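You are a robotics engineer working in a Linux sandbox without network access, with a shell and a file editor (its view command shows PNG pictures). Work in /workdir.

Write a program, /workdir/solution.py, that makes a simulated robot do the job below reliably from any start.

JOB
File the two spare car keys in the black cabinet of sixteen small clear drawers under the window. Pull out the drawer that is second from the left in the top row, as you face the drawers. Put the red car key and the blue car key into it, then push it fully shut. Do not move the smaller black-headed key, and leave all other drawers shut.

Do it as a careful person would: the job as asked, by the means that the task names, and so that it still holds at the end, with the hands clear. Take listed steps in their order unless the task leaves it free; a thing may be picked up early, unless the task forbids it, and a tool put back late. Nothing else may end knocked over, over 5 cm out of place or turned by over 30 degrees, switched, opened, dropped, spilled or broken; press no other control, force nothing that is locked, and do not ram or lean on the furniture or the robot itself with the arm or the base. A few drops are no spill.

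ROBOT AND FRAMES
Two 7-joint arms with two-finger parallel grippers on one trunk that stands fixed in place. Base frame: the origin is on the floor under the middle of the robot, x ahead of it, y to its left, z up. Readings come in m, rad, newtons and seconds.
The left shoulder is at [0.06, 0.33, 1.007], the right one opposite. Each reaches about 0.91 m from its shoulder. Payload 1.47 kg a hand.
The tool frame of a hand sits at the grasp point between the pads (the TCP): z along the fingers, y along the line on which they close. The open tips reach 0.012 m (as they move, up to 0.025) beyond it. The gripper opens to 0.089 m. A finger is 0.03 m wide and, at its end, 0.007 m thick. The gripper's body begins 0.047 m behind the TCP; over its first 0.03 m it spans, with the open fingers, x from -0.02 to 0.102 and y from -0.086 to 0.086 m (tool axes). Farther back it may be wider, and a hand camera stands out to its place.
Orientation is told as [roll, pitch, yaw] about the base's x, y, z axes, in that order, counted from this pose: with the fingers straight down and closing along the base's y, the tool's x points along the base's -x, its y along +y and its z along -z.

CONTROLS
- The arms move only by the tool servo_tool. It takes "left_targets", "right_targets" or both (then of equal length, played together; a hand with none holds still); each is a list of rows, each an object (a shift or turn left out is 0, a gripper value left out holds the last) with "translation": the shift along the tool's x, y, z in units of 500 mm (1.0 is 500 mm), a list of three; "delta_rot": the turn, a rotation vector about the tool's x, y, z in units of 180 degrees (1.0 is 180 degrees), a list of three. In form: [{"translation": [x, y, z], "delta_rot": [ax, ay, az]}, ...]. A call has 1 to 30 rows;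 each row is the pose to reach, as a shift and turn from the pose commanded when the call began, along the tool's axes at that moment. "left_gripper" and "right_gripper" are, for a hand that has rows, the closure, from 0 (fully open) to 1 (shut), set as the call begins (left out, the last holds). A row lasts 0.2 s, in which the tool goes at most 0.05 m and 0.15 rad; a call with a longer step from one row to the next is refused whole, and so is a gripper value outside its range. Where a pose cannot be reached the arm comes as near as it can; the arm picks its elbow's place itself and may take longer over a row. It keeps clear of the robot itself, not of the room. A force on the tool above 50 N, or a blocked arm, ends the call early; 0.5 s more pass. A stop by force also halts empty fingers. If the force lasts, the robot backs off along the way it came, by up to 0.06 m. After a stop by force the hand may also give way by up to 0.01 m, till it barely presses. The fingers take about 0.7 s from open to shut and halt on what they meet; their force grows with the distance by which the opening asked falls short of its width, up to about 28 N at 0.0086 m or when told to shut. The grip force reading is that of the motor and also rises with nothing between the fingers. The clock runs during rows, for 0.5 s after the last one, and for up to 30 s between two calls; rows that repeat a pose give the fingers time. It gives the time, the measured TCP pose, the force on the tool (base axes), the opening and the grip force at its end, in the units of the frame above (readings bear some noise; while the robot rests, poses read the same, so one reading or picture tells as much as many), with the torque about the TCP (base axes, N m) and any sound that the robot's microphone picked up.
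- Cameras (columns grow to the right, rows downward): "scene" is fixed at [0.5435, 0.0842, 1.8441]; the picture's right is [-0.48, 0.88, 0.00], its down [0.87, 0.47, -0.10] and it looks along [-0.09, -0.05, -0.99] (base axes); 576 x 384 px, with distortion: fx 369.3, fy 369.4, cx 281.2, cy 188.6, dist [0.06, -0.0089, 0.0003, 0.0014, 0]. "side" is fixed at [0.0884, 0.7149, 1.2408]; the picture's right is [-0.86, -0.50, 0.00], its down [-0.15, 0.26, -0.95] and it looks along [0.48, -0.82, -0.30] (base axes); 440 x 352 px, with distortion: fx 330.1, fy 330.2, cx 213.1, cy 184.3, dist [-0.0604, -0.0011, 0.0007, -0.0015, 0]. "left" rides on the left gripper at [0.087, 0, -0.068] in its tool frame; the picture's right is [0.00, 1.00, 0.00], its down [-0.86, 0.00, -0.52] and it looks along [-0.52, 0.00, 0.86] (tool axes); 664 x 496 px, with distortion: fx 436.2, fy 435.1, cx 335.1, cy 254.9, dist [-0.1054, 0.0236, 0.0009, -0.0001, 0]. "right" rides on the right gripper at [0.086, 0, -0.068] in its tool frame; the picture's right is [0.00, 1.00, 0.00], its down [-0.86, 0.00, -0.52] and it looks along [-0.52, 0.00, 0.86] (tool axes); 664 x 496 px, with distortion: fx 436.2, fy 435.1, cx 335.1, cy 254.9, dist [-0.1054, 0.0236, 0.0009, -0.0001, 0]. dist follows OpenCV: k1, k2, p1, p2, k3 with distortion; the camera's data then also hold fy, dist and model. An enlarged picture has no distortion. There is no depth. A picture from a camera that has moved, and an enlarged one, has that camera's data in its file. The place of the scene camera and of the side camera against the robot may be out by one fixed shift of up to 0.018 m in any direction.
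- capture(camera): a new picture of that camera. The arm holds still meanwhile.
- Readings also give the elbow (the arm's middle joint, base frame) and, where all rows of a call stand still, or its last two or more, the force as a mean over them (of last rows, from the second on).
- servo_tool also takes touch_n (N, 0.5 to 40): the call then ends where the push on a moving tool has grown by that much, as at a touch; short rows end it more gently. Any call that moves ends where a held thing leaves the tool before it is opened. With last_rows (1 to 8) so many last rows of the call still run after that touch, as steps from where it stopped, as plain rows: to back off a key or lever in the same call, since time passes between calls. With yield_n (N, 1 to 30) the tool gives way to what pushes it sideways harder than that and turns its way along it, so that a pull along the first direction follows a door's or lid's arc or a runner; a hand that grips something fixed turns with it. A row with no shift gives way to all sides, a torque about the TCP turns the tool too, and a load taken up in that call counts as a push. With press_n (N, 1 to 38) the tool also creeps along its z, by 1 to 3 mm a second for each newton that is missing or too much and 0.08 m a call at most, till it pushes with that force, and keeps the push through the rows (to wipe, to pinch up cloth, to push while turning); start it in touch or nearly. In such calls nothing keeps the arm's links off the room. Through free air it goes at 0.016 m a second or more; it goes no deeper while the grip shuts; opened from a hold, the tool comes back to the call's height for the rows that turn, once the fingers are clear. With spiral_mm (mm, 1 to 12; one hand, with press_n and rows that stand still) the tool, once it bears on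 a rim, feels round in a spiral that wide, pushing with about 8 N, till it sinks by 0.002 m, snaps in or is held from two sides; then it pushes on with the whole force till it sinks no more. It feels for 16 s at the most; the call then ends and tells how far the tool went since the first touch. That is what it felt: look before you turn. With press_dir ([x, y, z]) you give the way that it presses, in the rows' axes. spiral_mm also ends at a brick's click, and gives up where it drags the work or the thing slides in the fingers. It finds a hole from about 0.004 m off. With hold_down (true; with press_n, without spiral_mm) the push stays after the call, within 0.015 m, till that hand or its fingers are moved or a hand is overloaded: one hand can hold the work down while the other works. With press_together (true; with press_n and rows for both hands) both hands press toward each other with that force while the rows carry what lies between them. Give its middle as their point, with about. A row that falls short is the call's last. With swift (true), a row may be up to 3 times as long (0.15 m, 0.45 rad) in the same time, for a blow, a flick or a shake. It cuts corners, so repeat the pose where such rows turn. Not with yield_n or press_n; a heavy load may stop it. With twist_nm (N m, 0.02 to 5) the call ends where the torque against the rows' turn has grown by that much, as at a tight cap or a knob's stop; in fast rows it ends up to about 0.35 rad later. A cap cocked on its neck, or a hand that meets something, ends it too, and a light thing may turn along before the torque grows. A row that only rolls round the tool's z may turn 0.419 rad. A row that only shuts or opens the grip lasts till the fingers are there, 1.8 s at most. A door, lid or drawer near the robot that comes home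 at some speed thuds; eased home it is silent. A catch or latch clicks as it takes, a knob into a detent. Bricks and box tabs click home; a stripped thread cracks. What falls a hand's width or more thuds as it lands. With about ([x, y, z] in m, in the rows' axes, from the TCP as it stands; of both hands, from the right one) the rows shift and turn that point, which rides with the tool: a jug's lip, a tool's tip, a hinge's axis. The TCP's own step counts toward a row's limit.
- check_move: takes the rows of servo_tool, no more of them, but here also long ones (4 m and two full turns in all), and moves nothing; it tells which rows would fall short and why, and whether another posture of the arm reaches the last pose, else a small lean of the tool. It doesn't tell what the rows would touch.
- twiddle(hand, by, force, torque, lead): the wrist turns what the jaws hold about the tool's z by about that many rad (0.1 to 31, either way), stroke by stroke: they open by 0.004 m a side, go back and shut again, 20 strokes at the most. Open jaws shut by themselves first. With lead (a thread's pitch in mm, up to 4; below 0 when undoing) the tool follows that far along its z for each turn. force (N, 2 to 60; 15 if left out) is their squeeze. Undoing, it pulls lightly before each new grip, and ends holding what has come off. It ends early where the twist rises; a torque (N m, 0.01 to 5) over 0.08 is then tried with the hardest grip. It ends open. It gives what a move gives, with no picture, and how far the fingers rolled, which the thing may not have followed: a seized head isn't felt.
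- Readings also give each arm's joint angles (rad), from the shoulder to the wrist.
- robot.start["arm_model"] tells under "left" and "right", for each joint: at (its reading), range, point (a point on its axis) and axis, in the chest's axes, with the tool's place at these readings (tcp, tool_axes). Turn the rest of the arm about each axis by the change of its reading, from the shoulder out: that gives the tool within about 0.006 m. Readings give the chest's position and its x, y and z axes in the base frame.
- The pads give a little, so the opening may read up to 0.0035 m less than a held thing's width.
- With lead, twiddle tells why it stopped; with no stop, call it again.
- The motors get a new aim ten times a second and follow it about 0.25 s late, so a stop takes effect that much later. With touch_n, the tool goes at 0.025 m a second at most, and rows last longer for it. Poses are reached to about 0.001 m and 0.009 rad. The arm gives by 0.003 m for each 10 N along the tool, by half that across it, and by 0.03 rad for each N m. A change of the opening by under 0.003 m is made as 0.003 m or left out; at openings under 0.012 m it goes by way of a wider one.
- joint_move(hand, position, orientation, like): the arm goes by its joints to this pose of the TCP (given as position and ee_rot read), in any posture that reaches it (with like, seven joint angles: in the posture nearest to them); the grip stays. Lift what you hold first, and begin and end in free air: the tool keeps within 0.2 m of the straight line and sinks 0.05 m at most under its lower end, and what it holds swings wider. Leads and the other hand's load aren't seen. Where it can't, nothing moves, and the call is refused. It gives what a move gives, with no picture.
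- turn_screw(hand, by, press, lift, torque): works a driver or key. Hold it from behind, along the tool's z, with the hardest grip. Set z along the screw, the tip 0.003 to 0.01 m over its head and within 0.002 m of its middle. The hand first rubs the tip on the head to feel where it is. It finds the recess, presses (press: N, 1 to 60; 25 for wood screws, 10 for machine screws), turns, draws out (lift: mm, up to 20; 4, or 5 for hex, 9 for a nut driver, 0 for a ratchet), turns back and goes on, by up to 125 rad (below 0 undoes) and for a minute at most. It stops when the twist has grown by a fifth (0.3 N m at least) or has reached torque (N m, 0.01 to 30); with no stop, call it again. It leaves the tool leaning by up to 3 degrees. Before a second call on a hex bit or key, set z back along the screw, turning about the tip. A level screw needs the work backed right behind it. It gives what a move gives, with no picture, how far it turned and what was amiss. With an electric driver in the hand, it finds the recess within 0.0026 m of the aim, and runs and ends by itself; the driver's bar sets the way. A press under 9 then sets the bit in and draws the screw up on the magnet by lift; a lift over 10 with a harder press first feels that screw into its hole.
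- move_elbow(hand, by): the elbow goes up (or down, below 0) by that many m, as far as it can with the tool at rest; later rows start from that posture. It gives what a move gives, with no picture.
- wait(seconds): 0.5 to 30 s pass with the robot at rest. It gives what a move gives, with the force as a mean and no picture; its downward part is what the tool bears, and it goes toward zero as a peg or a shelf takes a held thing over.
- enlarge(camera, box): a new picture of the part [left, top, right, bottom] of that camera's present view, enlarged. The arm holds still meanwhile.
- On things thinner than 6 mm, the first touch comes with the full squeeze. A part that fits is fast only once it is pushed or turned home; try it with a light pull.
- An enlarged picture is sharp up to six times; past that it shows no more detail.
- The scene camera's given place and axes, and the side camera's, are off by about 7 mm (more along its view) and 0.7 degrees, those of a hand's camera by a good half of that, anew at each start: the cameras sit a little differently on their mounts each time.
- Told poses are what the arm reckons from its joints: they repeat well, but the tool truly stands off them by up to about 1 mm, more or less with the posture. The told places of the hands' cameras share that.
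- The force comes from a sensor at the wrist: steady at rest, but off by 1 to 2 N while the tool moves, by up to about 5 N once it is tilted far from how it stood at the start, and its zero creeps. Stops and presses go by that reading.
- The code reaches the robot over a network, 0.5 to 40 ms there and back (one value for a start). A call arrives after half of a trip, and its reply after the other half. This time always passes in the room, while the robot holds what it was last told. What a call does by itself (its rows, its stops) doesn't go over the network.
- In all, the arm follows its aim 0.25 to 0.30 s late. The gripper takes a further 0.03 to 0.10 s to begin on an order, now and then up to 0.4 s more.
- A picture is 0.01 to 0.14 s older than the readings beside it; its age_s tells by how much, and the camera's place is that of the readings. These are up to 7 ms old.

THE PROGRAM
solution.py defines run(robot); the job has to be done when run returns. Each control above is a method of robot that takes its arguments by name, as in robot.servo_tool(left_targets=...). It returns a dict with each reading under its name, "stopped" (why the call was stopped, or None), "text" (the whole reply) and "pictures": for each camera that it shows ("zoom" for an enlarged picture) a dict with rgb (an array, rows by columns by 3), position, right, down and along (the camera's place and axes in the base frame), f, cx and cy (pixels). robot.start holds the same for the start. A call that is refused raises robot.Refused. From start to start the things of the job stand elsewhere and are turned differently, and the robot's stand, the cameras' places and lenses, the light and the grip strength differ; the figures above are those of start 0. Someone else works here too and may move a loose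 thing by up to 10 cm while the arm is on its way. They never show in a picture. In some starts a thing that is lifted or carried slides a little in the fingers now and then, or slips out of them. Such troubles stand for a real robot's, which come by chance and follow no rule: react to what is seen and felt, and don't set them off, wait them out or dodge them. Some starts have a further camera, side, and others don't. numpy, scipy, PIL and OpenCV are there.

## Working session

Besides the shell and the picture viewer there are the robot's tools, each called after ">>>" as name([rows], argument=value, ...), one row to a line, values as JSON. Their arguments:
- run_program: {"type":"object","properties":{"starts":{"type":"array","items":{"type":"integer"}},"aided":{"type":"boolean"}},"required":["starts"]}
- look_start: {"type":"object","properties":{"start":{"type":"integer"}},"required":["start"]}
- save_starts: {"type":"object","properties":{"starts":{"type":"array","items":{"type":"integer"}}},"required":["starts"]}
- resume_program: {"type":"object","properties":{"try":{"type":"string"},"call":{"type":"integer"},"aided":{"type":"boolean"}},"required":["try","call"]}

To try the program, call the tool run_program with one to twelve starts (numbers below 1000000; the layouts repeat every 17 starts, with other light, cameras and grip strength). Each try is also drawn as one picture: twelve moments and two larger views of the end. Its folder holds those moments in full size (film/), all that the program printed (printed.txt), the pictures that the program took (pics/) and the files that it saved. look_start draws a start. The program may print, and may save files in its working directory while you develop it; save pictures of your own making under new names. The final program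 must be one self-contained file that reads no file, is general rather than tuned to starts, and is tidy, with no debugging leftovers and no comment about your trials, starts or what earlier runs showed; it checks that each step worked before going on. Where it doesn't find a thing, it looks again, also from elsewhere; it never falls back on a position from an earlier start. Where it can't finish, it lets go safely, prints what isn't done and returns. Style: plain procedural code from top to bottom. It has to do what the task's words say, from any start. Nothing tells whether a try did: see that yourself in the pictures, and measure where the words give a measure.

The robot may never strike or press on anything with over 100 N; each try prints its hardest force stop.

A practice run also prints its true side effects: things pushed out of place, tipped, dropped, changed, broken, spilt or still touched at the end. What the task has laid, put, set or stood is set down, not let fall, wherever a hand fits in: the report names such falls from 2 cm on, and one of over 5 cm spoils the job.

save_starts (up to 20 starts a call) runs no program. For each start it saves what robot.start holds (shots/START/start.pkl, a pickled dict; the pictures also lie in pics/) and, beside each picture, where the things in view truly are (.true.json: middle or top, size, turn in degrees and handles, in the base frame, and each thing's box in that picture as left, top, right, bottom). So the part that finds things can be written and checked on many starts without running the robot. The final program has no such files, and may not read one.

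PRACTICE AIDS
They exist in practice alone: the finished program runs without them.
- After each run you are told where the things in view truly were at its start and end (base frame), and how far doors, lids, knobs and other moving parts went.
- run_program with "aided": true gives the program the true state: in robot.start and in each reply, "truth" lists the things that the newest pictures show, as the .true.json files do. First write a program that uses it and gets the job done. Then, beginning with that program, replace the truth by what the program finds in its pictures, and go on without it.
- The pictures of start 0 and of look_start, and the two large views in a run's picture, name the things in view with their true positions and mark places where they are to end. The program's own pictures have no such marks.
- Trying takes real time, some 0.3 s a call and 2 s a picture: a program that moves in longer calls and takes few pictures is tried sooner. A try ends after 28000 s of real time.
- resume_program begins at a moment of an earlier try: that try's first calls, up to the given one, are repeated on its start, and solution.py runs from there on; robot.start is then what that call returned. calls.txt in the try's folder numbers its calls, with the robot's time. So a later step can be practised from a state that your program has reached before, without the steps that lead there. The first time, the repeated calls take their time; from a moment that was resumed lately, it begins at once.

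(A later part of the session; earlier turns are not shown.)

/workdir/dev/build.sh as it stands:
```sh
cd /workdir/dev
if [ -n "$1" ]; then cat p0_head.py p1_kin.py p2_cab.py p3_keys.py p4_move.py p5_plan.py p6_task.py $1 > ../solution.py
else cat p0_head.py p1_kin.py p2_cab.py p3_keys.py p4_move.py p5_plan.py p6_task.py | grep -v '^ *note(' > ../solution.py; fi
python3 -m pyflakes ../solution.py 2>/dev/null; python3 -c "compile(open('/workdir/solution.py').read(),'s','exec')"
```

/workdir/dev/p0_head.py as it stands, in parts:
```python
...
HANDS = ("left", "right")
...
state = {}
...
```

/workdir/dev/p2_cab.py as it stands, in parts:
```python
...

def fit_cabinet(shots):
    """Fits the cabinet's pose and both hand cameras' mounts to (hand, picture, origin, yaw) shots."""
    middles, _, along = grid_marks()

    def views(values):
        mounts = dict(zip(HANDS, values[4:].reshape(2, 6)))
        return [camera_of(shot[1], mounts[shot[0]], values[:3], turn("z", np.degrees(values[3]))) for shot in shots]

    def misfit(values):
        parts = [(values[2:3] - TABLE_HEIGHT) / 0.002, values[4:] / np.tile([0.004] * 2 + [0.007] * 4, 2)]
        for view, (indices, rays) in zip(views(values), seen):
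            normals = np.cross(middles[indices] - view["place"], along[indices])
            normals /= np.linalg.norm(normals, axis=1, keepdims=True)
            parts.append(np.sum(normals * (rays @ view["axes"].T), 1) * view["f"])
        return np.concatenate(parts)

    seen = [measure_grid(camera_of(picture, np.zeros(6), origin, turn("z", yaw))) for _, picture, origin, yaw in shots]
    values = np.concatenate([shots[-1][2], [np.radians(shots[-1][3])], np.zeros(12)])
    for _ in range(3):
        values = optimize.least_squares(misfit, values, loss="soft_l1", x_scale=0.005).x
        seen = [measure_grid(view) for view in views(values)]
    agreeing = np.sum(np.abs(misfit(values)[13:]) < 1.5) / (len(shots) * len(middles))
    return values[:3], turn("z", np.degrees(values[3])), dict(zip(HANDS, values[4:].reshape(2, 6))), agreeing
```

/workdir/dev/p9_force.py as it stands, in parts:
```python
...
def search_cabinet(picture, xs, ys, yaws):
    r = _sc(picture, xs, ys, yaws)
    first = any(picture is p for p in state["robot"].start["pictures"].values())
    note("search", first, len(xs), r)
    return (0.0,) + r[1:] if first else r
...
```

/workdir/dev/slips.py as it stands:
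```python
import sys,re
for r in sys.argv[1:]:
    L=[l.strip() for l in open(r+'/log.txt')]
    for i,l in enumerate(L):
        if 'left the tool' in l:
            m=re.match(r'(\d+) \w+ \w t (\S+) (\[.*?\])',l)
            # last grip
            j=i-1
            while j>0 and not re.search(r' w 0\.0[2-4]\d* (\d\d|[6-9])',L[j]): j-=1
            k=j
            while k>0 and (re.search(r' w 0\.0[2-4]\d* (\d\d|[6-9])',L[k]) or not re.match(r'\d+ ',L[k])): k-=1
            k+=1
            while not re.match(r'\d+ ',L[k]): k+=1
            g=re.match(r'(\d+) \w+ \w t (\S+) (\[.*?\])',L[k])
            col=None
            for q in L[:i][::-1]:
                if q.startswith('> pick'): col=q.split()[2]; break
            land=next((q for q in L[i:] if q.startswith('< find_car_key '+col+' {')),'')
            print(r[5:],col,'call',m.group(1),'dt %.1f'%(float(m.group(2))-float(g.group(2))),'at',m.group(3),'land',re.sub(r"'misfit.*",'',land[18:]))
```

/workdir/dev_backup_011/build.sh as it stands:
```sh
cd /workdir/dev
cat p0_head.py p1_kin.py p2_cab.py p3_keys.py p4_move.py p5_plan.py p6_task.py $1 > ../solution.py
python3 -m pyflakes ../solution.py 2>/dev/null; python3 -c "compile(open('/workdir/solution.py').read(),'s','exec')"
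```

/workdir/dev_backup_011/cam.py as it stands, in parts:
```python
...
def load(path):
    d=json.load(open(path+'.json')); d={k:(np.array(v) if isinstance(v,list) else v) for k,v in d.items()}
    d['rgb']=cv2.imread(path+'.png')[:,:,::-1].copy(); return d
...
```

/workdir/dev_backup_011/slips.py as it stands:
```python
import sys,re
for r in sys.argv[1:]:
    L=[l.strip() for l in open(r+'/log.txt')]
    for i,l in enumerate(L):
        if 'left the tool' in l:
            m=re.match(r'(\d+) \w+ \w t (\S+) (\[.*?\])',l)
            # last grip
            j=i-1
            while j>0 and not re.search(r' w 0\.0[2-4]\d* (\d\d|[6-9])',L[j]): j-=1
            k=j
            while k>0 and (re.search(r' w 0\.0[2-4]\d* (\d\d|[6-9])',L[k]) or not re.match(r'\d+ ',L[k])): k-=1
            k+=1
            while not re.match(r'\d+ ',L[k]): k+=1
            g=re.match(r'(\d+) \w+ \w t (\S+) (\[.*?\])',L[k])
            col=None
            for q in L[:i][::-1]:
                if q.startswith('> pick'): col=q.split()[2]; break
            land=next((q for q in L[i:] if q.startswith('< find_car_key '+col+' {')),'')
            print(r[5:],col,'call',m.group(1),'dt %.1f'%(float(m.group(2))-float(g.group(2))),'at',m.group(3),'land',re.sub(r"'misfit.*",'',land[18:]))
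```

```bash
cd /workdir; python3 - <<'EOF'
import glob,pickle,numpy as np
for r in sorted(glob.glob('runs/01[1-4]_*')):
    s=pickle.load(open(r+'/shots.pkl','rb'))['state']
    o=s['origin']; yaw=np.degrees(np.arctan2(s['axes'][1,0],s['axes'][0,0]))
    ex=(o[0]-0.7365+0.025)%0.05-0.025; ey=(o[1]-0.0104+0.025)%0.05-0.025
    print(r[5:], 'x%+.1f y%+.1f z%+.1f yaw%+.2f'%(ex*1000,ey*1000,(o[2]-0.71)*1000,yaw), s['filer'][0], 'dy%+.1f'%((s['drawer_y']-0.0486)*1000), end=' | ' if int(r[-1])%2 else '\n')
EOF
```

```text
011_start102 x+0.3 y-0.2 z-1.4 yaw+0.06 l dy+0.1
011_start103 x+0.0 y-0.2 z-1.1 yaw+0.02 l dy-0.5 | 011_start104 x+1.3 y+0.0 z-3.9 yaw+0.20 l dy-0.4
011_start105 x+0.6 y+0.6 z-1.0 yaw-0.01 l dy-0.2 | 011_start106 x+0.4 y-1.3 z-0.6 yaw-0.03 l dy+1.8
011_start107 x+0.1 y-0.2 z-2.0 yaw+0.19 r dy+0.4 | 011_start108 x+0.1 y+1.7 z+0.5 yaw+0.37 l dy-1.5
011_start109 x+1.1 y+0.4 z-1.8 yaw+0.24 l dy+0.3 | 011_start110 x+0.6 y-0.4 z-0.5 yaw+0.16 l dy+1.1
011_start111 x+0.5 y-1.0 z-1.5 yaw+0.01 l dy+1.1 | 011_start112 x+1.9 y+0.4 z-1.7 yaw+0.38 l dy+0.3
011_start113 x-0.9 y+0.1 z+0.8 yaw+0.15 l dy+1.4 | 012_start114 x+0.4 y-0.5 z-1.9 yaw+0.07 l dy-0.3
012_start115 x+0.8 y+0.3 z-2.1 yaw+0.23 r dy+0.8 | 012_start116 x+2.0 y-1.3 z-0.7 yaw-0.17 l dy-1.2
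012_start117 x+0.3 y+1.5 z+1.2 yaw-0.05 l dy-1.5 | 012_start118 x-1.1 y-1.5 z-1.0 yaw-0.09 l dy-0.2
012_start205 x-0.4 y+0.2 z-0.1 yaw+0.20 l dy-0.2 | 012_start206 x+0.2 y-0.9 z-1.4 yaw+0.10 l dy+0.6
012_start207 x+0.2 y-0.4 z-0.0 yaw+0.23 l dy+1.4 | 012_start208 x+0.9 y-0.1 z-1.0 yaw-0.19 l dy+0.3
012_start209 x+1.3 y-0.6 z-0.3 yaw-0.22 r dy-0.0 | 012_start210 x-0.1 y+1.2 z+0.9 yaw+0.11 l dy-0.9
012_start211 x-0.0 y-0.2 z+0.7 yaw-0.25 l dy-1.2 | 013_start301 x-0.1 y-0.7 z-1.1 yaw+0.22 l dy+0.8 | 013_start302 x-0.9 y-0.6 z+1.0 yaw+0.32 r dy+1.2
013_start303 x+0.4 y-0.1 z-1.3 yaw+0.01 l dy+0.8 | 013_start304 x+0.4 y-0.9 z-0.8 yaw-0.03 l dy+1.7
013_start305 x+0.8 y-0.4 z-3.0 yaw-0.02 l dy+0.8 | 013_start306 x-0.4 y-1.2 z+0.0 yaw-0.06 l dy+1.0
013_start307 x+0.1 y-0.2 z+0.1 yaw+0.05 l dy+1.7 | 013_start308 x+1.5 y+0.4 z+1.3 yaw+0.34 l dy+0.2
013_start309 x-0.7 y-0.4 z-2.6 yaw-0.12 l dy-0.9 | 013_start310 x+0.6 y-0.6 z-1.4 yaw-0.02 l dy+1.0
013_start311 x-0.2 y-0.5 z-1.4 yaw-0.31 r dy+0.5 | 013_start312 x+0.5 y-0.1 z-1.3 yaw-0.14 l dy-0.2
014_start25 x+0.8 y-1.4 z-2.0 yaw+0.06 l dy+0.1 | 014_start404 x+2.0 y+2.1 z+8.1 yaw+0.17 r dy-1.4
014_start413 x+0.4 y-1.3 z+1.5 yaw-0.23 r dy+0.3 | 
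```

```bash
cd /workdir; ls runs/014_start404/pics | head -30 | tr '\n' ' '; cat runs/014_start404/pics/$(ls runs/014_start404/pics | grep json | head -1) | head -c 700; echo; sed -n 1,30p dev/t_views.py; grep -n "search\|picture\|fit" runs/014_start404/log.txt | head -50 | cut -c1-140
```

```text
000_left.json 000_left.png 000_right.json 000_right.png 000_scene.json 000_scene.png 000_side.json 000_side.png 005_left.json 005_left.png 010_right.json 010_right.png 015_left.json 015_left.png 018_left.json 018_left.png 022_left.json 022_left.png 027_right.json 027_right.png 030_right.json 030_right.png 034_right.json 034_right.png 039_left.json 039_left.png 044_right.json 044_right.png 049_left.json 049_left.png {"position": [0.2191, 0.0975, 1.319], "right": [-0.0017, 1.0, 0.0002], "down": [0.855, 0.0013, 0.5186], "along": [0.5186, 0.0011, -0.855], "f": 436.2, "cx": 335.1, "cy": 254.9, "fy": 435.1, "dist": [-0.1054, 0.0236, 0.0009, -0.0001, 0], "model": "radial", "age_s": 0.045}
import pickle, json, time, glob, sys, re, os
for f in ('p0_head','p1_kin','p2_cab','p3_keys','p4_move','p5_plan'): exec(open('/workdir/dev/'+f+'.py').read())
np.set_printoptions(precision=3,suppress=True,linewidth=220)
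def load(run):
    d=pickle.load(open(run+'/shots.pkl','rb')); state.clear(); state.update(d['state'])
    P=sorted(f for f in glob.glob(run+'/pics/*.png') if not os.path.basename(f).startswith('000_'))
    L=open(run+'/log.txt').read().split('\n')
    after={int(m.group(1)):b for a,b in zip(L,L[1:]) for m in [re.match(r' *picture (\d+)',a)] if m}
    out=[]
    for i,(s,p) in enumerate(zip(d['shots'],P)):
        pic=dict(s['pic'],rgb=cv2.imread(p)[...,::-1].copy())
        out.append(dict(s,i=i,file=p,picture=pic,next=after.get(i,''),view=lambda pic=pic,s=s:prepared(camera_of(pic,state['mounts'][s['hand']],state['origin'],state['axes']),s['opening'])))
    return out
if __name__=='__main__':
    for r in sys.argv[1:]:
        row=[]
        for s in load(r):
            if 'find_small' in s['next'] or s['i']<6:
                k=find_small_key(s['view']())
                if k: row.append('%d:(%.0f %.0f %.0f c%.2f r%.2f)'%(s['i'],*k['centre'][:2]*1000,k['yaw'],k['contrast'],k.get('ratio',0)))
        print(r.split('/')[-1],*row)
2:   search True 92 (np.float32(0.38750002), array([ 0.836, -0.136,  0.71 ]), np.int64(0))
3:   search True 92 (np.float32(0.9955219), array([ 0.83 , -0.142,  0.71 ]), np.int64(0))
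6:   picture 0
9:   picture 1
10:   search False 92 (np.float32(0.92979294), array([ 0.836, -0.133,  0.71 ]), np.int64(0))
11:   search False 92 (np.float32(1.0), array([ 0.848, -0.139,  0.71 ]), np.int64(0))
14:   picture 2
16:   picture 3
18:   picture 4
19:   search False 25 (np.float32(0.8990656), array([ 0.839, -0.142,  0.71 ]), np.float64(0.0))
20:   search False 25 (np.float32(0.95), array([ 0.839, -0.139,  0.71 ]), np.float64(0.0))
21:   search False 25 (np.float32(0.8570178), array([ 0.839, -0.139,  0.71 ]), np.float64(0.0))
22:   search True 25 (np.float32(0.38750002), array([ 0.83 , -0.133,  0.71 ]), np.float64(-3.0))
25:   picture 5
27:   picture 6
29:   picture 7
30:   search False 25 (np.float32(0.9302551), array([ 0.845, -0.142,  0.71 ]), np.float64(0.0))
31:   search False 25 (np.float32(0.9871282), array([ 0.848, -0.136,  0.71 ]), np.float64(0.0))
32:   search False 25 (np.float32(0.9239412), array([ 0.845, -0.136,  0.71 ]), np.float64(0.0))
33:   search True 25 (np.float32(1.0), array([ 0.833, -0.142,  0.71 ]), np.float64(0.0))
34:   fit True
37:   picture 8
40:   picture 9
41:   search False 92 (np.float32(0.972117), array([ 0.836, -0.136,  0.71 ]), np.int64(0))
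42:   search False 92 (np.float32(0.99491256), array([ 0.848, -0.136,  0.71 ]), np.int64(0))
45:   picture 10
47:   picture 11
49:   picture 12
50:   search False 25 (np.float32(0.88433397), array([ 0.839, -0.139,  0.71 ]), np.float64(0.0))
51:   search False 25 (np.float32(0.9347476), array([ 0.839, -0.139,  0.71 ]), np.float64(0.0))
52:   search False 25 (np.float32(0.8515109), array([ 0.839, -0.136,  0.71 ]), np.float64(0.0))
53:   search True 25 (np.float32(0.38750002), array([ 0.83 , -0.133,  0.71 ]), np.float64(-3.0))
56:   picture 13
58:   picture 14
60:   picture 15
61:   search False 25 (np.float32(0.93371725), array([ 0.845, -0.142,  0.71 ]), np.float64(0.0))
62:   search False 25 (np.float32(0.98794353), array([ 0.848, -0.136,  0.71 ]), np.float64(0.0))
63:   search False 25 (np.float32(0.92038566), array([ 0.845, -0.136,  0.71 ]), np.float64(0.0))
64:   search True 25 (np.float32(1.0), array([ 0.833, -0.142,  0.71 ]), np.float64(0.0))
65:   fit True
71:     picture 16
81:       picture 17
98:     picture 18
110:       picture 19
127:     picture 20
154:   picture 21
166:   picture 22
179:   picture 23
188:   picture 24
199:   picture 25
```

```bash
cd /workdir; cat > dev/t_fit.py <<'EOF'
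import sys
from multiprocessing import Pool
exec(open('/workdir/dev/t_views.py').read().split("if __name__")[0])
def shots_of(run):
    S=load(run)
    L=open(run+'/log.txt').read().split('< locate_cabinet')[0]
    n=len(re.findall(r'picture \d+',L)); S=S[:n]
    if '014' in run: S=S[-6:]
    shots=[]
    for hand in HANDS:
        first=json.load(open(run+'/pics/000_%s.json'%hand)); first['rgb']=cv2.imread(run+'/pics/000_%s.png'%hand)[...,::-1].copy()
        pics=[s['picture'] for s in S if s['hand']==hand]
        x,y,_=state['origin']
        near = x + np.arange(-0.036, 0.037, 0.003), (y - 0.14, y + 0.14), np.arange(-4.5, 4.6, 1.5)
        hits=[search_cabinet(p,*near) for p in pics]
        _,origin,yaw=max(hits,key=lambda h:h[0])
        hits.append(search_cabinet(first, near[0], origin[1] + np.array([-0.03, 0.03]), near[2])); pics.append(first)
        shots+=[(hand,p,*h[1:],p is first) for p,h in zip(pics,hits) if h[0]>0.3 and np.linalg.norm(h[1]-origin)<0.04]
    return run,shots
if __name__=='__main__':
    runs=sorted(glob.glob('/workdir/runs/01[1-4]_*')+glob.glob('/workdir/runs/00[78]_*'))
    with Pool(8) as p: R=p.map(shots_of,runs)
    pickle.dump(R,open('/tmp/fitshots.pkl','wb'))
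    print([(r[-3:],len(s),sum(q[4] for q in s)) for r,s in R])
EOF
nproc; time python3 dev/t_fit.py
```

```text
2
[('t10', 8, 2), ('t12', 8, 2), ('t13', 8, 2), ('t16', 8, 2), ('rt2', 8, 2), ('rt5', 8, 2), ('t21', 8, 2), ('t25', 8, 2), ('t26', 8, 2), ('t28', 8, 2), ('t31', 8, 2), ('t32', 8, 2), ('t34', 8, 2), ('t35', 8, 2), ('t37', 8, 2), ('t40', 8, 2), ('102', 8, 2), ('103', 8, 2), ('104', 8, 2), ('105', 8, 2), ('106', 8, 2), ('107', 8, 2), ('108', 8, 2), ('109', 8, 2), ('110', 8, 2), ('111', 8, 2), ('112', 8, 2), ('113', 8, 2), ('114', 8, 2), ('115', 8, 2), ('116', 8, 2), ('117', 8, 2), ('118', 8, 2), ('205', 8, 2), ('206', 8, 2), ('207', 8, 2), ('208', 8, 2), ('209', 8, 2), ('210', 8, 2), ('211', 8, 2), ('301', 8, 2), ('302', 8, 2), ('303', 8, 2), ('304', 8, 2), ('305', 8, 2), ('306', 8, 2), ('307', 8, 2), ('308', 8, 2), ('309', 8, 2), ('310', 8, 2), ('311', 8, 2), ('312', 8, 2), ('t25', 8, 2), ('404', 8, 2), ('413', 8, 2)]
real	0m26.010s
user	0m46.934s
sys	0m2.284s
```

```bash
cd /workdir; cat > dev/t_fit2.py <<'EOF'
import sys
from multiprocessing import Pool
exec(open('/workdir/dev/t_views.py').read().split("if __name__")[0])
R=pickle.load(open('/tmp/fitshots.pkl','rb'))
src=open('/workdir/dev/p2_cab.py').read()
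src=src[src.index('def fit_cabinet'):]
def variant(a,b):
    assert a in src
    g=dict(globals()); exec(src.replace(a,b),g); return g['fit_cabinet']
V={'base':variant('/ 0.002,','/ 0.002,'),'z.5':variant('/ 0.002,','/ 0.0005,'),'z.1':variant('/ 0.002,','/ 0.0001,')}
def one(i):
    run,shots=R[i]; S=load(run); out={}
    L=open(run+'/log.txt').read()
    for name,f in V.items():
        for sub in ('all','nofirst'):
            o,ax,m,ag=f([s[:4] for s in shots if sub=='all' or not s[4]])
            yaw=np.degrees(np.arctan2(ax[1,0],ax[0,0]))
            ex=(o[0]-0.7365+0.025)%0.05-0.025; ey=(o[1]-0.0104+0.025)%0.05-0.025
            out[name,sub]=[ex*1000,ey*1000,(o[2]-0.71)*1000,yaw,ag]+list(np.abs(np.r_[m['left'],m['right']]).reshape(2,2,3).max((0,2))*1000)
    return out
with Pool(2) as p: O=p.map(one,range(len(R)))
for k in O[0]:
    A=np.array([o[k] for o in O]); print(k,'mean',A.mean(0).round(2),'sd',A.std(0)[:4].round(2),'min',A.min(0)[:5].round(2),'max',A.max(0).round(2))
print(R[-2][0]); [print(k,np.round(v,2)) for k,v in O[-2].items()]
EOF
time python3 dev/t_fit2.py
```

```text
('base', 'all') mean [ 0.42 -0.2  -0.63  0.06  0.88  6.32  7.64] sd [0.68 0.83 1.23 0.18] min [-1.13 -1.56 -3.85 -0.31  0.83] max [ 2.02  1.91  2.1   0.44  0.93 13.99 14.91]
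('base', 'nofirst') mean [ 0.52 -0.23  1.77 -0.01  0.95  7.53  7.33] sd [0.68 1.08 3.84 0.2 ] min [-1.04 -2.34 -4.19 -0.53  0.92] max [ 1.99  2.64 14.81  0.67  0.97 17.08 13.71]
('z.5', 'all') mean [ 0.36 -0.2  -0.42  0.06  0.88  6.33  7.71] sd [0.68 0.83 0.8  0.18] min [-1.21 -1.56 -3.01 -0.3   0.83] max [ 1.91  1.9   1.39  0.45  0.93 13.95 15.26]
('z.5', 'nofirst') mean [ 0.49 -0.25  0.31 -0.01  0.95  6.48  7.46] sd [0.68 1.06 0.91 0.2 ] min [-1.04 -2.34 -0.38 -0.53  0.9 ] max [ 2.02  2.62  5.32  0.66  0.97 13.85 13.75]
('z.1', 'all') mean [ 0.26 -0.2  -0.02  0.06  0.87  6.54  8.15] sd [0.71 0.84 0.03 0.19] min [-1.37 -1.56 -0.1  -0.26  0.83] max [ 2.06  1.93  0.05  0.46  0.93 13.92 16.34]
('z.1', 'nofirst') mean [ 0.49 -0.25  0.   -0.01  0.95  6.32  7.48] sd [0.68 1.06 0.01 0.2 ] min [-1.04 -2.34 -0.01 -0.53  0.89] max [ 2.02  2.62  0.03  0.66  0.97 13.93 13.8 ]
/workdir/runs/014_start404
('base', 'all') [1.67 1.75 1.98 0.19 0.85 7.11 6.67]
('base', 'nofirst') [ 1.99  2.13  8.12  0.17  0.92 11.9   6.02]
('z.5', 'all') [1.87 1.73 0.99 0.12 0.84 6.21 6.12]
('z.5', 'nofirst') [1.87 1.98 1.31 0.16 0.9  6.41 5.91]
('z.1', 'all') [2.06 1.7  0.03 0.05 0.84 5.34 6.67]
('z.1', 'nofirst') [1.85 1.95 0.02 0.16 0.9  5.37 5.9 ]
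real	1m12.011s
user	2m18.217s
sys	0m0.778s
```

```bash
cd /workdir/dev; sed -i 's|(values\[2:3\] - TABLE_HEIGHT) / 0.002,|(values[2:3] - TABLE_HEIGHT) / 0.0004,|' p2_cab.py; grep -n "TABLE_HEIGHT) /" p2_cab.py; sh build.sh p9_debug.py; grep -c "_forced\|_sc, _ff" ../solution.py
```

```text
126:        parts = [(values[2:3] - TABLE_HEIGHT) / 0.0004, values[4:] / np.tile([0.004] * 2 + [0.007] * 4, 2)]
0
```

>>> run_program(starts=[5003,5004,5005,5006,5007,5008,5009,5010,5011,5012,5013,5014])

```text
start 5003: the program ran to its end; ended at 150 s after 93 calls; force stops 0; side effects: none; picture: runs/015_start5003/film.png
truly, at the start (base frame, m): top second sundries cabinet drawer middle [0.76, -0.041, 0.958], slid to 0.0 (shut 0.0, open 0.125); car key middle [0.539, 0.083, 0.716], turned -146.0 degrees; top second sundries cabinet drawer inside top [0.761, -0.041, 0.941], turned -90.0 degrees; car key middle [0.528, -0.155, 0.716], turned 5.0 degrees
truly, at the end (base frame, m): top second sundries cabinet drawer middle [0.76, -0.041, 0.958], slid to -0.0 (shut 0.0, open 0.125); car key middle [0.77, -0.041, 0.948], turned 180.0 degrees; top second sundries cabinet drawer inside top [0.762, -0.041, 0.941], turned -90.0 degrees; car key middle [0.737, -0.042, 0.952], turned 0.0 degrees
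truly, parts that move: top second sundries cabinet drawer slides from 0 (shut) to 125 (open) mm: 0 at the start, 0 to 124.8 on the way, -0 at the end; top right sundries cabinet drawer slides from 0 (shut) to 125 (open) mm: 0 at the start, 0 to 0 on the way, 0 at the end; top third sundries cabinet drawer slides from 0 (shut) to 125 (open) mm: 0 at the start, 0 to 0 on the way, 0 at the end; second right sundries cabinet drawer slides from 0 (shut) to 125 (open) mm: 0 at the start, 0 to 0 on the way, 0 at the end; second third sundries cabinet drawer slides from 0 (shut) to 125 (open) mm: 0 at the start, 0 to 0 on the way, 0 at the end; second second sundries cabinet drawer slides from 0 (shut) to 125 (open) mm: 0 at the start, 0 to 0 on the way, 0 at the end; third right sundries cabinet drawer slides from 0 (shut) to 125 (open) mm: 0 at the start, 0 to 0 on the way, 0 at the end; third third sundries cabinet drawer slides from 0 (shut) to 125 (open) mm: 0 at the start, 0 to 0 on the way, 0 at the end
In the drawer: red and blue. The drawer is shut.

start 5004: the program ran to its end; ended at 240 s after 160 calls; force stops 0; side effects: none; picture: runs/015_start5004/film.png
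truly, at the start (base frame, m): top second sundries cabinet drawer middle [0.76, 0.059, 0.958], slid to 0.0 (shut 0.0, open 0.125); car key middle [0.589, 0.011, 0.716], turned -83.0 degrees; car key middle [0.512, -0.152, 0.716], turned 121.0 degrees
truly, at the end (base frame, m): top second sundries cabinet drawer middle [0.76, 0.059, 0.958], slid to -0.0 (shut 0.0, open 0.125); car key middle [0.782, 0.06, 0.947], turned 0.0 degrees; car key middle [0.737, 0.059, 0.96], turned -180.0 degrees
truly, parts that move: top second sundries cabinet drawer slides from 0 (shut) to 125 (open) mm: 0 at the start, 0 to 124.8 on the way, -0 at the end; top third sundries cabinet drawer slides from 0 (shut) to 125 (open) mm: 0 at the start, 0 to 0 on the way, 0 at the end; top right sundries cabinet drawer slides from 0 (shut) to 125 (open) mm: 0 at the start, 0 to 0 on the way, 0 at the end; second third sundries cabinet drawer slides from 0 (shut) to 125 (open) mm: 0 at the start, 0 to 0 on the way, 0 at the end; second right sundries cabinet drawer slides from 0 (shut) to 125 (open) mm: 0 at the start, 0 to 0 on the way, 0 at the end; second second sundries cabinet drawer slides from 0 (shut) to 125 (open) mm: 0 at the start, 0 to 0 on the way, 0 at the end; third third sundries cabinet drawer slides from 0 (shut) to 125 (open) mm: 0 at the start, 0 to 0 on the way, 0 at the end; third right sundries cabinet drawer slides from 0 (shut) to 125 (open) mm: 0 at the start, 0 to 0 on the way, 0 at the end
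In the drawer: red and blue. The drawer is shut.

start 5005: the program ran to its end; ended at 241 s after 166 calls; force stops 0; side effects: none; picture: runs/015_start5005/film.png
truly, at the start (base frame, m): top second sundries cabinet drawer middle [0.81, 0.059, 0.958], slid to 0.0 (shut 0.0, open 0.125); car key middle [0.659, 0.203, 0.716], turned -137.0 degrees; top second sundries cabinet drawer inside top [0.811, 0.059, 0.941], turned -90.0 degrees; car key middle [0.49, -0.115, 0.716], turned 139.0 degrees
truly, at the end (base frame, m): top second sundries cabinet drawer middle [0.81, 0.059, 0.958], slid to -0.0 (shut 0.0, open 0.125); car key middle [0.82, 0.059, 0.947], turned -180.0 degrees; car key middle [0.786, 0.059, 0.955], turned 180.0 degrees
truly, parts that move: top second sundries cabinet drawer slides from 0 (shut) to 125 (open) mm: 0 at the start, 0 to 124.8 on the way, -0 at the end; top right sundries cabinet drawer slides from 0 (shut) to 125 (open) mm: 0 at the start, 0 to 0 on the way, 0 at the end; top third sundries cabinet drawer slides from 0 (shut) to 125 (open) mm: 0 at the start, 0 to 0 on the way, 0 at the end; second right sundries cabinet drawer slides from 0 (shut) to 125 (open) mm: 0 at the start, 0 to 0 on the way, 0 at the end; second third sundries cabinet drawer slides from 0 (shut) to 125 (open) mm: 0 at the start, 0 to 0 on the way, 0 at the end; second second sundries cabinet drawer slides from 0 (shut) to 125 (open) mm: 0 at the start, 0 to 0 on the way, 0 at the end; third right sundries cabinet drawer slides from 0 (shut) to 125 (open) mm: 0 at the start, 0 to 0 on the way, 0 at the end; third third sundries cabinet drawer slides from 0 (shut) to 125 (open) mm: 0 at the start, 0 to 0 on the way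, 0 at the end
In the drawer: red and blue. The drawer is shut.

start 5006: the program ran to its end; ended at 158 s after 93 calls; force stops 0; side effects: none; picture: runs/015_start5006/film.png
truly, at the start (base frame, m): top second sundries cabinet drawer middle [0.86, 0.109, 0.958], slid to 0.0 (shut 0.0, open 0.125); car key middle [0.456, 0.265, 0.716], turned 95.0 degrees; top second sundries cabinet drawer inside top [0.861, 0.109, 0.941], turned -90.0 degrees; car key middle [0.681, -0.1, 0.716], turned 10.0 degrees
truly, at the end (base frame, m): top second sundries cabinet drawer middle [0.86, 0.109, 0.958], slid to -0.0 (shut 0.0, open 0.125); car key middle [0.87, 0.108, 0.948], turned 180.0 degrees; car key middle [0.856, 0.109, 0.954], turned 0.0 degrees
truly, parts that move: top second sundries cabinet drawer slides from 0 (shut) to 125 (open) mm: 0 at the start, 0 to 124.8 on the way, -0 at the end; top right sundries cabinet drawer slides from 0 (shut) to 125 (open) mm: 0 at the start, 0 to 0 on the way, 0 at the end; top third sundries cabinet drawer slides from 0 (shut) to 125 (open) mm: 0 at the start, 0 to 0 on the way, 0 at the end; second right sundries cabinet drawer slides from 0 (shut) to 125 (open) mm: 0 at the start, 0 to 0 on the way, 0 at the end; second third sundries cabinet drawer slides from 0 (shut) to 125 (open) mm: 0 at the start, 0 to 0 on the way, 0 at the end; second second sundries cabinet drawer slides from 0 (shut) to 125 (open) mm: 0 at the start, 0 to 0 on the way, 0 at the end; third right sundries cabinet drawer slides from 0 (shut) to 125 (open) mm: 0 at the start, 0 to 0 on the way, 0 at the end; third third sundries cabinet drawer slides from 0 (shut) to 125 (open) mm: 0 at the start, 0 to 0 on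 the way, 0 at the end
In the drawer: red and blue. The drawer is shut.

start 5007: the program ran to its end; ended at 159 s after 96 calls; force stops 0; side effects: none; picture: runs/015_start5007/film.png
truly, at the start (base frame, m): top second sundries cabinet drawer middle [0.81, 0.009, 0.958], slid to 0.0 (shut 0.0, open 0.125); car key middle [0.582, 0.111, 0.716], turned -171.0 degrees; car key middle [0.547, -0.102, 0.716], turned 171.0 degrees
truly, at the end (base frame, m): top second sundries cabinet drawer middle [0.81, 0.009, 0.958], slid to -0.0 (shut 0.0, open 0.125); car key middle [0.817, 0.007, 0.947], turned -179.0 degrees; car key middle [0.786, 0.008, 0.955], turned -180.0 degrees
truly, parts that move: top second sundries cabinet drawer slides from 0 (shut) to 125 (open) mm: 0 at the start, 0 to 124.8 on the way, -0 at the end; top right sundries cabinet drawer slides from 0 (shut) to 125 (open) mm: 0 at the start, 0 to 0 on the way, 0 at the end; top third sundries cabinet drawer slides from 0 (shut) to 125 (open) mm: 0 at the start, 0 to 0 on the way, 0 at the end; second right sundries cabinet drawer slides from 0 (shut) to 125 (open) mm: 0 at the start, 0 to 0 on the way, 0 at the end; second third sundries cabinet drawer slides from 0 (shut) to 125 (open) mm: 0 at the start, 0 to 0 on the way, 0 at the end; second second sundries cabinet drawer slides from 0 (shut) to 125 (open) mm: 0 at the start, 0 to 0 on the way, 0 at the end; third right sundries cabinet drawer slides from 0 (shut) to 125 (open) mm: 0 at the start, 0 to 0 on the way, 0 at the end; third third sundries cabinet drawer slides from 0 (shut) to 125 (open) mm: 0 at the start, 0 to 0 on the way, 0 at the end
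In the drawer: red and blue. The drawer is shut.

start 5008: the program ran to its end; ended at 219 s after 136 calls; force stops 0; side effects: none; picture: runs/015_start5008/film.png
truly, at the start (base frame, m): top second sundries cabinet drawer middle [0.86, 0.009, 0.958], slid to 0.0 (shut 0.0, open 0.125); car key middle [0.609, -0.088, 0.716], turned 54.0 degrees; top second sundries cabinet drawer inside top [0.861, 0.009, 0.941], turned -90.0 degrees; car key middle [0.727, -0.026, 0.716], turned -10.0 degrees
truly, at the end (base frame, m): top second sundries cabinet drawer middle [0.86, 0.009, 0.958], slid to -0.0 (shut 0.0, open 0.125); car key middle [0.882, 0.009, 0.947], turned -1.0 degrees; car key middle [0.862, 0.008, 0.96], turned 0.0 degrees
truly, parts that move: top second sundries cabinet drawer slides from 0 (shut) to 125 (open) mm: 0 at the start, 0 to 124.8 on the way, -0 at the end; top right sundries cabinet drawer slides from 0 (shut) to 125 (open) mm: 0 at the start, 0 to 0 on the way, 0 at the end; top third sundries cabinet drawer slides from 0 (shut) to 125 (open) mm: 0 at the start, 0 to 0 on the way, 0 at the end; second right sundries cabinet drawer slides from 0 (shut) to 125 (open) mm: 0 at the start, 0 to 0 on the way, 0 at the end; second third sundries cabinet drawer slides from 0 (shut) to 125 (open) mm: 0 at the start, 0 to 0 on the way, 0 at the end; third right sundries cabinet drawer slides from 0 (shut) to 125 (open) mm: 0 at the start, 0 to 0 on the way, 0 at the end; second second sundries cabinet drawer slides from 0 (shut) to 125 (open) mm: 0 at the start, 0 to 0 on the way, 0 at the end; third third sundries cabinet drawer slides from 0 (shut) to 125 (open) mm: 0 at the start, 0 to 0 on the way, 0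 at the end
In the drawer: red and blue. The drawer is shut.

start 5009: the program ran to its end; ended at 181 s after 114 calls; force stops 0; side effects: none; picture: runs/015_start5009/film.png
truly, at the start (base frame, m): top second sundries cabinet drawer middle [0.91, 0.059, 0.958], slid to 0.0 (shut 0.0, open 0.125); car key middle [0.478, 0.201, 0.716], turned 169.0 degrees; top second sundries cabinet drawer inside top [0.911, 0.059, 0.941], turned -90.0 degrees; car key middle [0.636, 0.014, 0.716], turned -165.0 degrees
truly, at the end (base frame, m): top second sundries cabinet drawer middle [0.91, 0.059, 0.958], slid to -0.0 (shut 0.0, open 0.125); car key middle [0.917, 0.059, 0.947], turned 179.0 degrees; car key middle [0.879, 0.06, 0.955], turned 179.0 degrees
truly, parts that move: top second sundries cabinet drawer slides from 0 (shut) to 125 (open) mm: 0 at the start, 0 to 124.8 on the way, -0 at the end; top right sundries cabinet drawer slides from 0 (shut) to 125 (open) mm: 0 at the start, 0 to 0 on the way, 0 at the end; top third sundries cabinet drawer slides from 0 (shut) to 125 (open) mm: 0 at the start, 0 to 0 on the way, 0 at the end; second right sundries cabinet drawer slides from 0 (shut) to 125 (open) mm: 0 at the start, 0 to 0 on the way, 0 at the end; second third sundries cabinet drawer slides from 0 (shut) to 125 (open) mm: 0 at the start, 0 to 0 on the way, 0 at the end; second second sundries cabinet drawer slides from 0 (shut) to 125 (open) mm: 0 at the start, 0 to 0 on the way, 0 at the end; third right sundries cabinet drawer slides from 0 (shut) to 125 (open) mm: 0 at the start, 0 to 0 on the way, 0 at the end; third third sundries cabinet drawer slides from 0 (shut) to 125 (open) mm: 0 at the start, 0 to 0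 on the way, 0 at the end
In the drawer: red and blue. The drawer is shut.

start 5010: the program ran to its end; ended at 188 s after 115 calls; force stops 0; side effects: none; picture: runs/015_start5010/film.png
truly, at the start (base frame, m): top second sundries cabinet drawer middle [0.81, 0.059, 0.958], slid to 0.0 (shut 0.0, open 0.125); car key middle [0.538, -0.014, 0.716], turned 174.0 degrees; car key middle [0.697, -0.098, 0.717], turned -23.0 degrees
truly, at the end (base frame, m): top second sundries cabinet drawer middle [0.81, 0.059, 0.958], slid to -0.0 (shut 0.0, open 0.125); car key middle [0.819, 0.06, 0.948], turned 179.0 degrees; car key middle [0.787, 0.059, 0.952], turned 1.0 degrees
truly, parts that move: top second sundries cabinet drawer slides from 0 (shut) to 125 (open) mm: 0 at the start, 0 to 124.8 on the way, -0 at the end; top right sundries cabinet drawer slides from 0 (shut) to 125 (open) mm: 0 at the start, 0 to 0 on the way, 0 at the end; top third sundries cabinet drawer slides from 0 (shut) to 125 (open) mm: 0 at the start, 0 to 0 on the way, 0 at the end; second right sundries cabinet drawer slides from 0 (shut) to 125 (open) mm: 0 at the start, 0 to 0 on the way, 0 at the end; second third sundries cabinet drawer slides from 0 (shut) to 125 (open) mm: 0 at the start, 0 to 0 on the way, 0 at the end; second second sundries cabinet drawer slides from 0 (shut) to 125 (open) mm: 0 at the start, 0 to 0 on the way, 0 at the end; third right sundries cabinet drawer slides from 0 (shut) to 125 (open) mm: 0 at the start, 0 to 0 on the way, 0 at the end; third third sundries cabinet drawer slides from 0 (shut) to 125 (open) mm: 0 at the start, 0 to 0 on the way, 0 at the end
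In the drawer: red and blue. The drawer is shut.

start 5011: the program ran to its end; ended at 205 s after 128 calls; force stops 0; side effects: none; picture: runs/015_start5011/film.png
truly, at the start (base frame, m): top second sundries cabinet drawer middle [0.91, -0.091, 0.958], slid to 0.0 (shut 0.0, open 0.125); car key middle [0.786, 0.057, 0.716], turned 101.0 degrees; top second sundries cabinet drawer inside top [0.911, -0.091, 0.941], turned -90.0 degrees; car key middle [0.743, -0.083, 0.716], turned 35.0 degrees
truly, at the end (base frame, m): top second sundries cabinet drawer middle [0.91, -0.091, 0.958], slid to -0.0 (shut 0.0, open 0.125); car key middle [0.915, -0.092, 0.948], turned -180.0 degrees; top second sundries cabinet drawer inside top [0.912, -0.091, 0.941], turned -90.0 degrees; car key middle [0.9, -0.091, 0.954], turned 1.0 degrees
truly, parts that move: top second sundries cabinet drawer slides from 0 (shut) to 125 (open) mm: 0 at the start, 0 to 124.8 on the way, -0 at the end; top third sundries cabinet drawer slides from 0 (shut) to 125 (open) mm: 0 at the start, 0 to 0 on the way, 0 at the end; top right sundries cabinet drawer slides from 0 (shut) to 125 (open) mm: 0 at the start, 0 to 0 on the way, 0 at the end; second third sundries cabinet drawer slides from 0 (shut) to 125 (open) mm: 0 at the start, 0 to 0 on the way, 0 at the end; second right sundries cabinet drawer slides from 0 (shut) to 125 (open) mm: 0 at the start, 0 to 0 on the way, 0 at the end; second second sundries cabinet drawer slides from 0 (shut) to 125 (open) mm: 0 at the start, 0 to 0 on the way, 0 at the end; top left sundries cabinet drawer slides from 0 (shut) to 125 (open) mm: 0 at the start, 0 to 0 on the way, 0 at the end; third third sundries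 cabinet drawer slides from 0 (shut) to 125 (open) mm: 0 at the start, 0 to 0 on the way, 0 at the end
In the drawer: red and blue. The drawer is shut.

start 5012: the program ran to its end; ended at 158 s after 96 calls; force stops 0; side effects: none; picture: runs/015_start5012/film.png
truly, at the start (base frame, m): top second sundries cabinet drawer middle [0.86, 0.009, 0.958], slid to 0.0 (shut 0.0, open 0.125); car key middle [0.532, 0.066, 0.716], turned -44.0 degrees; top second sundries cabinet drawer inside top [0.861, 0.009, 0.941], turned -90.0 degrees; car key middle [0.439, -0.162, 0.716], turned 164.0 degrees
truly, at the end (base frame, m): top second sundries cabinet drawer middle [0.86, 0.009, 0.958], slid to -0.0 (shut 0.0, open 0.125); car key middle [0.88, 0.008, 0.947], turned 0.0 degrees; car key middle [0.835, 0.008, 0.96], turned -180.0 degrees
truly, parts that move: top second sundries cabinet drawer slides from 0 (shut) to 125 (open) mm: 0 at the start, 0 to 124.8 on the way, -0 at the end; top right sundries cabinet drawer slides from 0 (shut) to 125 (open) mm: 0 at the start, 0 to 0 on the way, 0 at the end; top third sundries cabinet drawer slides from 0 (shut) to 125 (open) mm: 0 at the start, 0 to 0 on the way, 0 at the end; second right sundries cabinet drawer slides from 0 (shut) to 125 (open) mm: 0 at the start, 0 to 0 on the way, 0 at the end; second third sundries cabinet drawer slides from 0 (shut) to 125 (open) mm: 0 at the start, 0 to 0 on the way, 0 at the end; second second sundries cabinet drawer slides from 0 (shut) to 125 (open) mm: 0 at the start, 0 to 0 on the way, 0 at the end; third right sundries cabinet drawer slides from 0 (shut) to 125 (open) mm: 0 at the start, 0 to 0 on the way, 0 at the end; third third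 sundries cabinet drawer slides from 0 (shut) to 125 (open) mm: 0 at the start, 0 to 0 on the way, 0 at the end
In the drawer: red and blue. The drawer is shut.

start 5013: the program ran to its end; ended at 182 s after 110 calls; force stops 0; side effects: none; picture: runs/015_start5013/film.png
truly, at the start (base frame, m): top second sundries cabinet drawer middle [0.91, 0.059, 0.958], slid to 0.0 (shut 0.0, open 0.125); car key middle [0.684, 0.106, 0.716], turned 55.0 degrees; car key middle [0.524, -0.188, 0.716], turned 86.0 degrees
truly, at the end (base frame, m): top second sundries cabinet drawer middle [0.91, 0.059, 0.958], slid to -0.0 (shut 0.0, open 0.125); car key middle [0.93, 0.058, 0.947], turned 1.0 degrees; car key middle [0.886, 0.059, 0.96], turned -179.0 degrees
truly, parts that move: top second sundries cabinet drawer slides from 0 (shut) to 125 (open) mm: 0 at the start, 0 to 124.8 on the way, -0 at the end; top right sundries cabinet drawer slides from 0 (shut) to 125 (open) mm: 0 at the start, 0 to 0 on the way, 0 at the end; top third sundries cabinet drawer slides from 0 (shut) to 125 (open) mm: 0 at the start, 0 to 0 on the way, 0 at the end; second right sundries cabinet drawer slides from 0 (shut) to 125 (open) mm: 0 at the start, 0 to 0 on the way, 0 at the end; second third sundries cabinet drawer slides from 0 (shut) to 125 (open) mm: 0 at the start, 0 to 0 on the way, 0 at the end; second second sundries cabinet drawer slides from 0 (shut) to 125 (open) mm: 0 at the start, 0 to 0 on the way, 0 at the end; third right sundries cabinet drawer slides from 0 (shut) to 125 (open) mm: 0 at the start, 0 to 0 on the way, 0 at the end; third third sundries cabinet drawer slides from 0 (shut) to 125 (open) mm: 0 at the start, 0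 to 0 on the way, 0 at the end
In the drawer: red and blue. The drawer is shut.

start 5014: the program ran to its end; ended at 233 s after 157 calls; force stops 0; side effects: none; picture: runs/015_start5014/film.png
truly, at the start (base frame, m): top second sundries cabinet drawer middle [0.86, 0.059, 0.958], slid to 0.0 (shut 0.0, open 0.125); car key middle [0.571, 0.22, 0.716], turned 170.0 degrees; top second sundries cabinet drawer inside top [0.861, 0.059, 0.941], turned -90.0 degrees; car key middle [0.618, -0.191, 0.716], turned 48.0 degrees
truly, at the end (base frame, m): top second sundries cabinet drawer middle [0.86, 0.059, 0.958], slid to -0.0 (shut 0.0, open 0.125); car key middle [0.869, 0.058, 0.948], turned -180.0 degrees; car key middle [0.852, 0.059, 0.953], turned 0.0 degrees
truly, parts that move: top second sundries cabinet drawer slides from 0 (shut) to 125 (open) mm: 0 at the start, 0 to 124.8 on the way, -0 at the end; top right sundries cabinet drawer slides from 0 (shut) to 125 (open) mm: 0 at the start, 0 to 0 on the way, 0 at the end; top third sundries cabinet drawer slides from 0 (shut) to 125 (open) mm: 0 at the start, 0 to 0 on the way, 0 at the end; second right sundries cabinet drawer slides from 0 (shut) to 125 (open) mm: 0 at the start, 0 to 0 on the way, 0 at the end; second third sundries cabinet drawer slides from 0 (shut) to 125 (open) mm: 0 at the start, 0 to 0 on the way, 0 at the end; second second sundries cabinet drawer slides from 0 (shut) to 125 (open) mm: 0 at the start, 0 to 0 on the way, 0 at the end; third right sundries cabinet drawer slides from 0 (shut) to 125 (open) mm: 0 at the start, 0 to 0 on the way, 0 at the end; third third sundries cabinet drawer slides from 0 (shut) to 125 (open) mm: 0 at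 the start, 0 to 0 on the way, 0 at the end
In the drawer: red and blue. The drawer is shut.
```

```bash
cd /workdir; python3 dev/summ.py runs/015_*; python3 dev/slips.py runs/015_* | cut -c1-150
```

```text
015_start5003 seek open p-1.7 R(180,20) s1 h4 B(0,12) s5 h8 shut p-1.9 | F4.6@32 small 0mm/0
015_start5004 seek move R(90,45) open p-1.5 R-miss R(0,12) s0 SLIP@75 notin seek move R(0,38) R(0,12) s1 h4 B(180,12) s1 h12 shut p-1.4 | F2.9@52 small 3mm/0
015_start5005 seek move R(180,38n) open p-0.4 R(180,12) SLIP@69 notin seek R(180,12) s0 h3 SLIP@113 B-miss seek B-miss seek B(180,12) s1 h13 shut p-0.4 | F2.6@98 small 1mm/0
015_start5006 seek open p-1.5 R(180,16) s0 h4 B(0,24) s0 h8 shut p-1.4 | F2.6@56 small 0mm/0
015_start5007 seek open p-1.4 R(180,31) s3 h6 B(180,16) s0 h12 shut p-1.3 | F2.9@34 small 3mm/5
015_start5008 seek move R(0,20) move B(0,38) open p-1.0 R(0,26) s1 h7 B-miss B(0,26) s0 h13 shut p-0.9 | F2.7@94 small 2mm/5
015_start5009 seek open p-1.2 R(180,32) SLIP@49 notin seek R(180,32) s1 h7 B(180,47) s2 h12 shut p-1.2 | F3.2@77 small 3mm/5
015_start5010 seek move B(0,50n) open p-0.5 R(180,12) s1 h3 B(0,12) s1 h8 shut p-0.7 | F3.1@5 small 4mm/10
015_start5011 seek move R(270,45) move B(0,30) open p-1.0 R(180,28) s1 h6 B(0,28) s1 h12 shut p-0.8 | F2.6@68 small 3mm/0
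015_start5012 seek open p-1.2 R(0,26) s0 h4 B(180,26) s0 h13 shut p-1.5 | F3.9@35 small 0mm/0
015_start5013 seek move R(0,20) open p-1.3 R(0,32) s2 h8 B(180,32) s1 h13 shut p-1.2 | F4.3@73 small 0mm/0
015_start5014 seek move B(0,20) open p-0.5 R(180,20) SLIP@68 notin seek R(180,20) s0 h4 B(0,20) SLIP@113 notin seek B(0,20) s2 h7 shut p-0.5 | F4.9@5 small 1mm/0
015_start5004 red call 75 dt 7.7 at [-161.3   50.4  346.1] land  {'centre': array([-0.196,  0.046,  0.006]), 'yaw': -1.1188}
015_start5005 red call 69 dt 4.5 at [-259.5  119.2  338.7] land  {'centre': array([-0.263,  0.118,  0.006]), 'yaw': 179.9776}
015_start5005 blue call 113 dt 1.4 at [-237.6 -136.7   70.9] land e {'centre': array([-0.235, -0.137,  0.006]), 'yaw': 138.1789}
015_start5009 red call 49 dt 4.9 at [-210.8  120.8  348.3] land  {'centre': array([-0.205,  0.115,  0.006]), 'yaw': -166.6076}
015_start5014 red call 68 dt 4.4 at [-261.7  118.1  279.7] land  {'centre': array([-0.272,  0.118,  0.006]), 'yaw': -179.634}
015_start5014 blue call 113 dt 3.4 at [-260.    47.8  239.8] land e {'centre': array([-0.245,  0.049,  0.006]), 'yaw': -6.5294}
```

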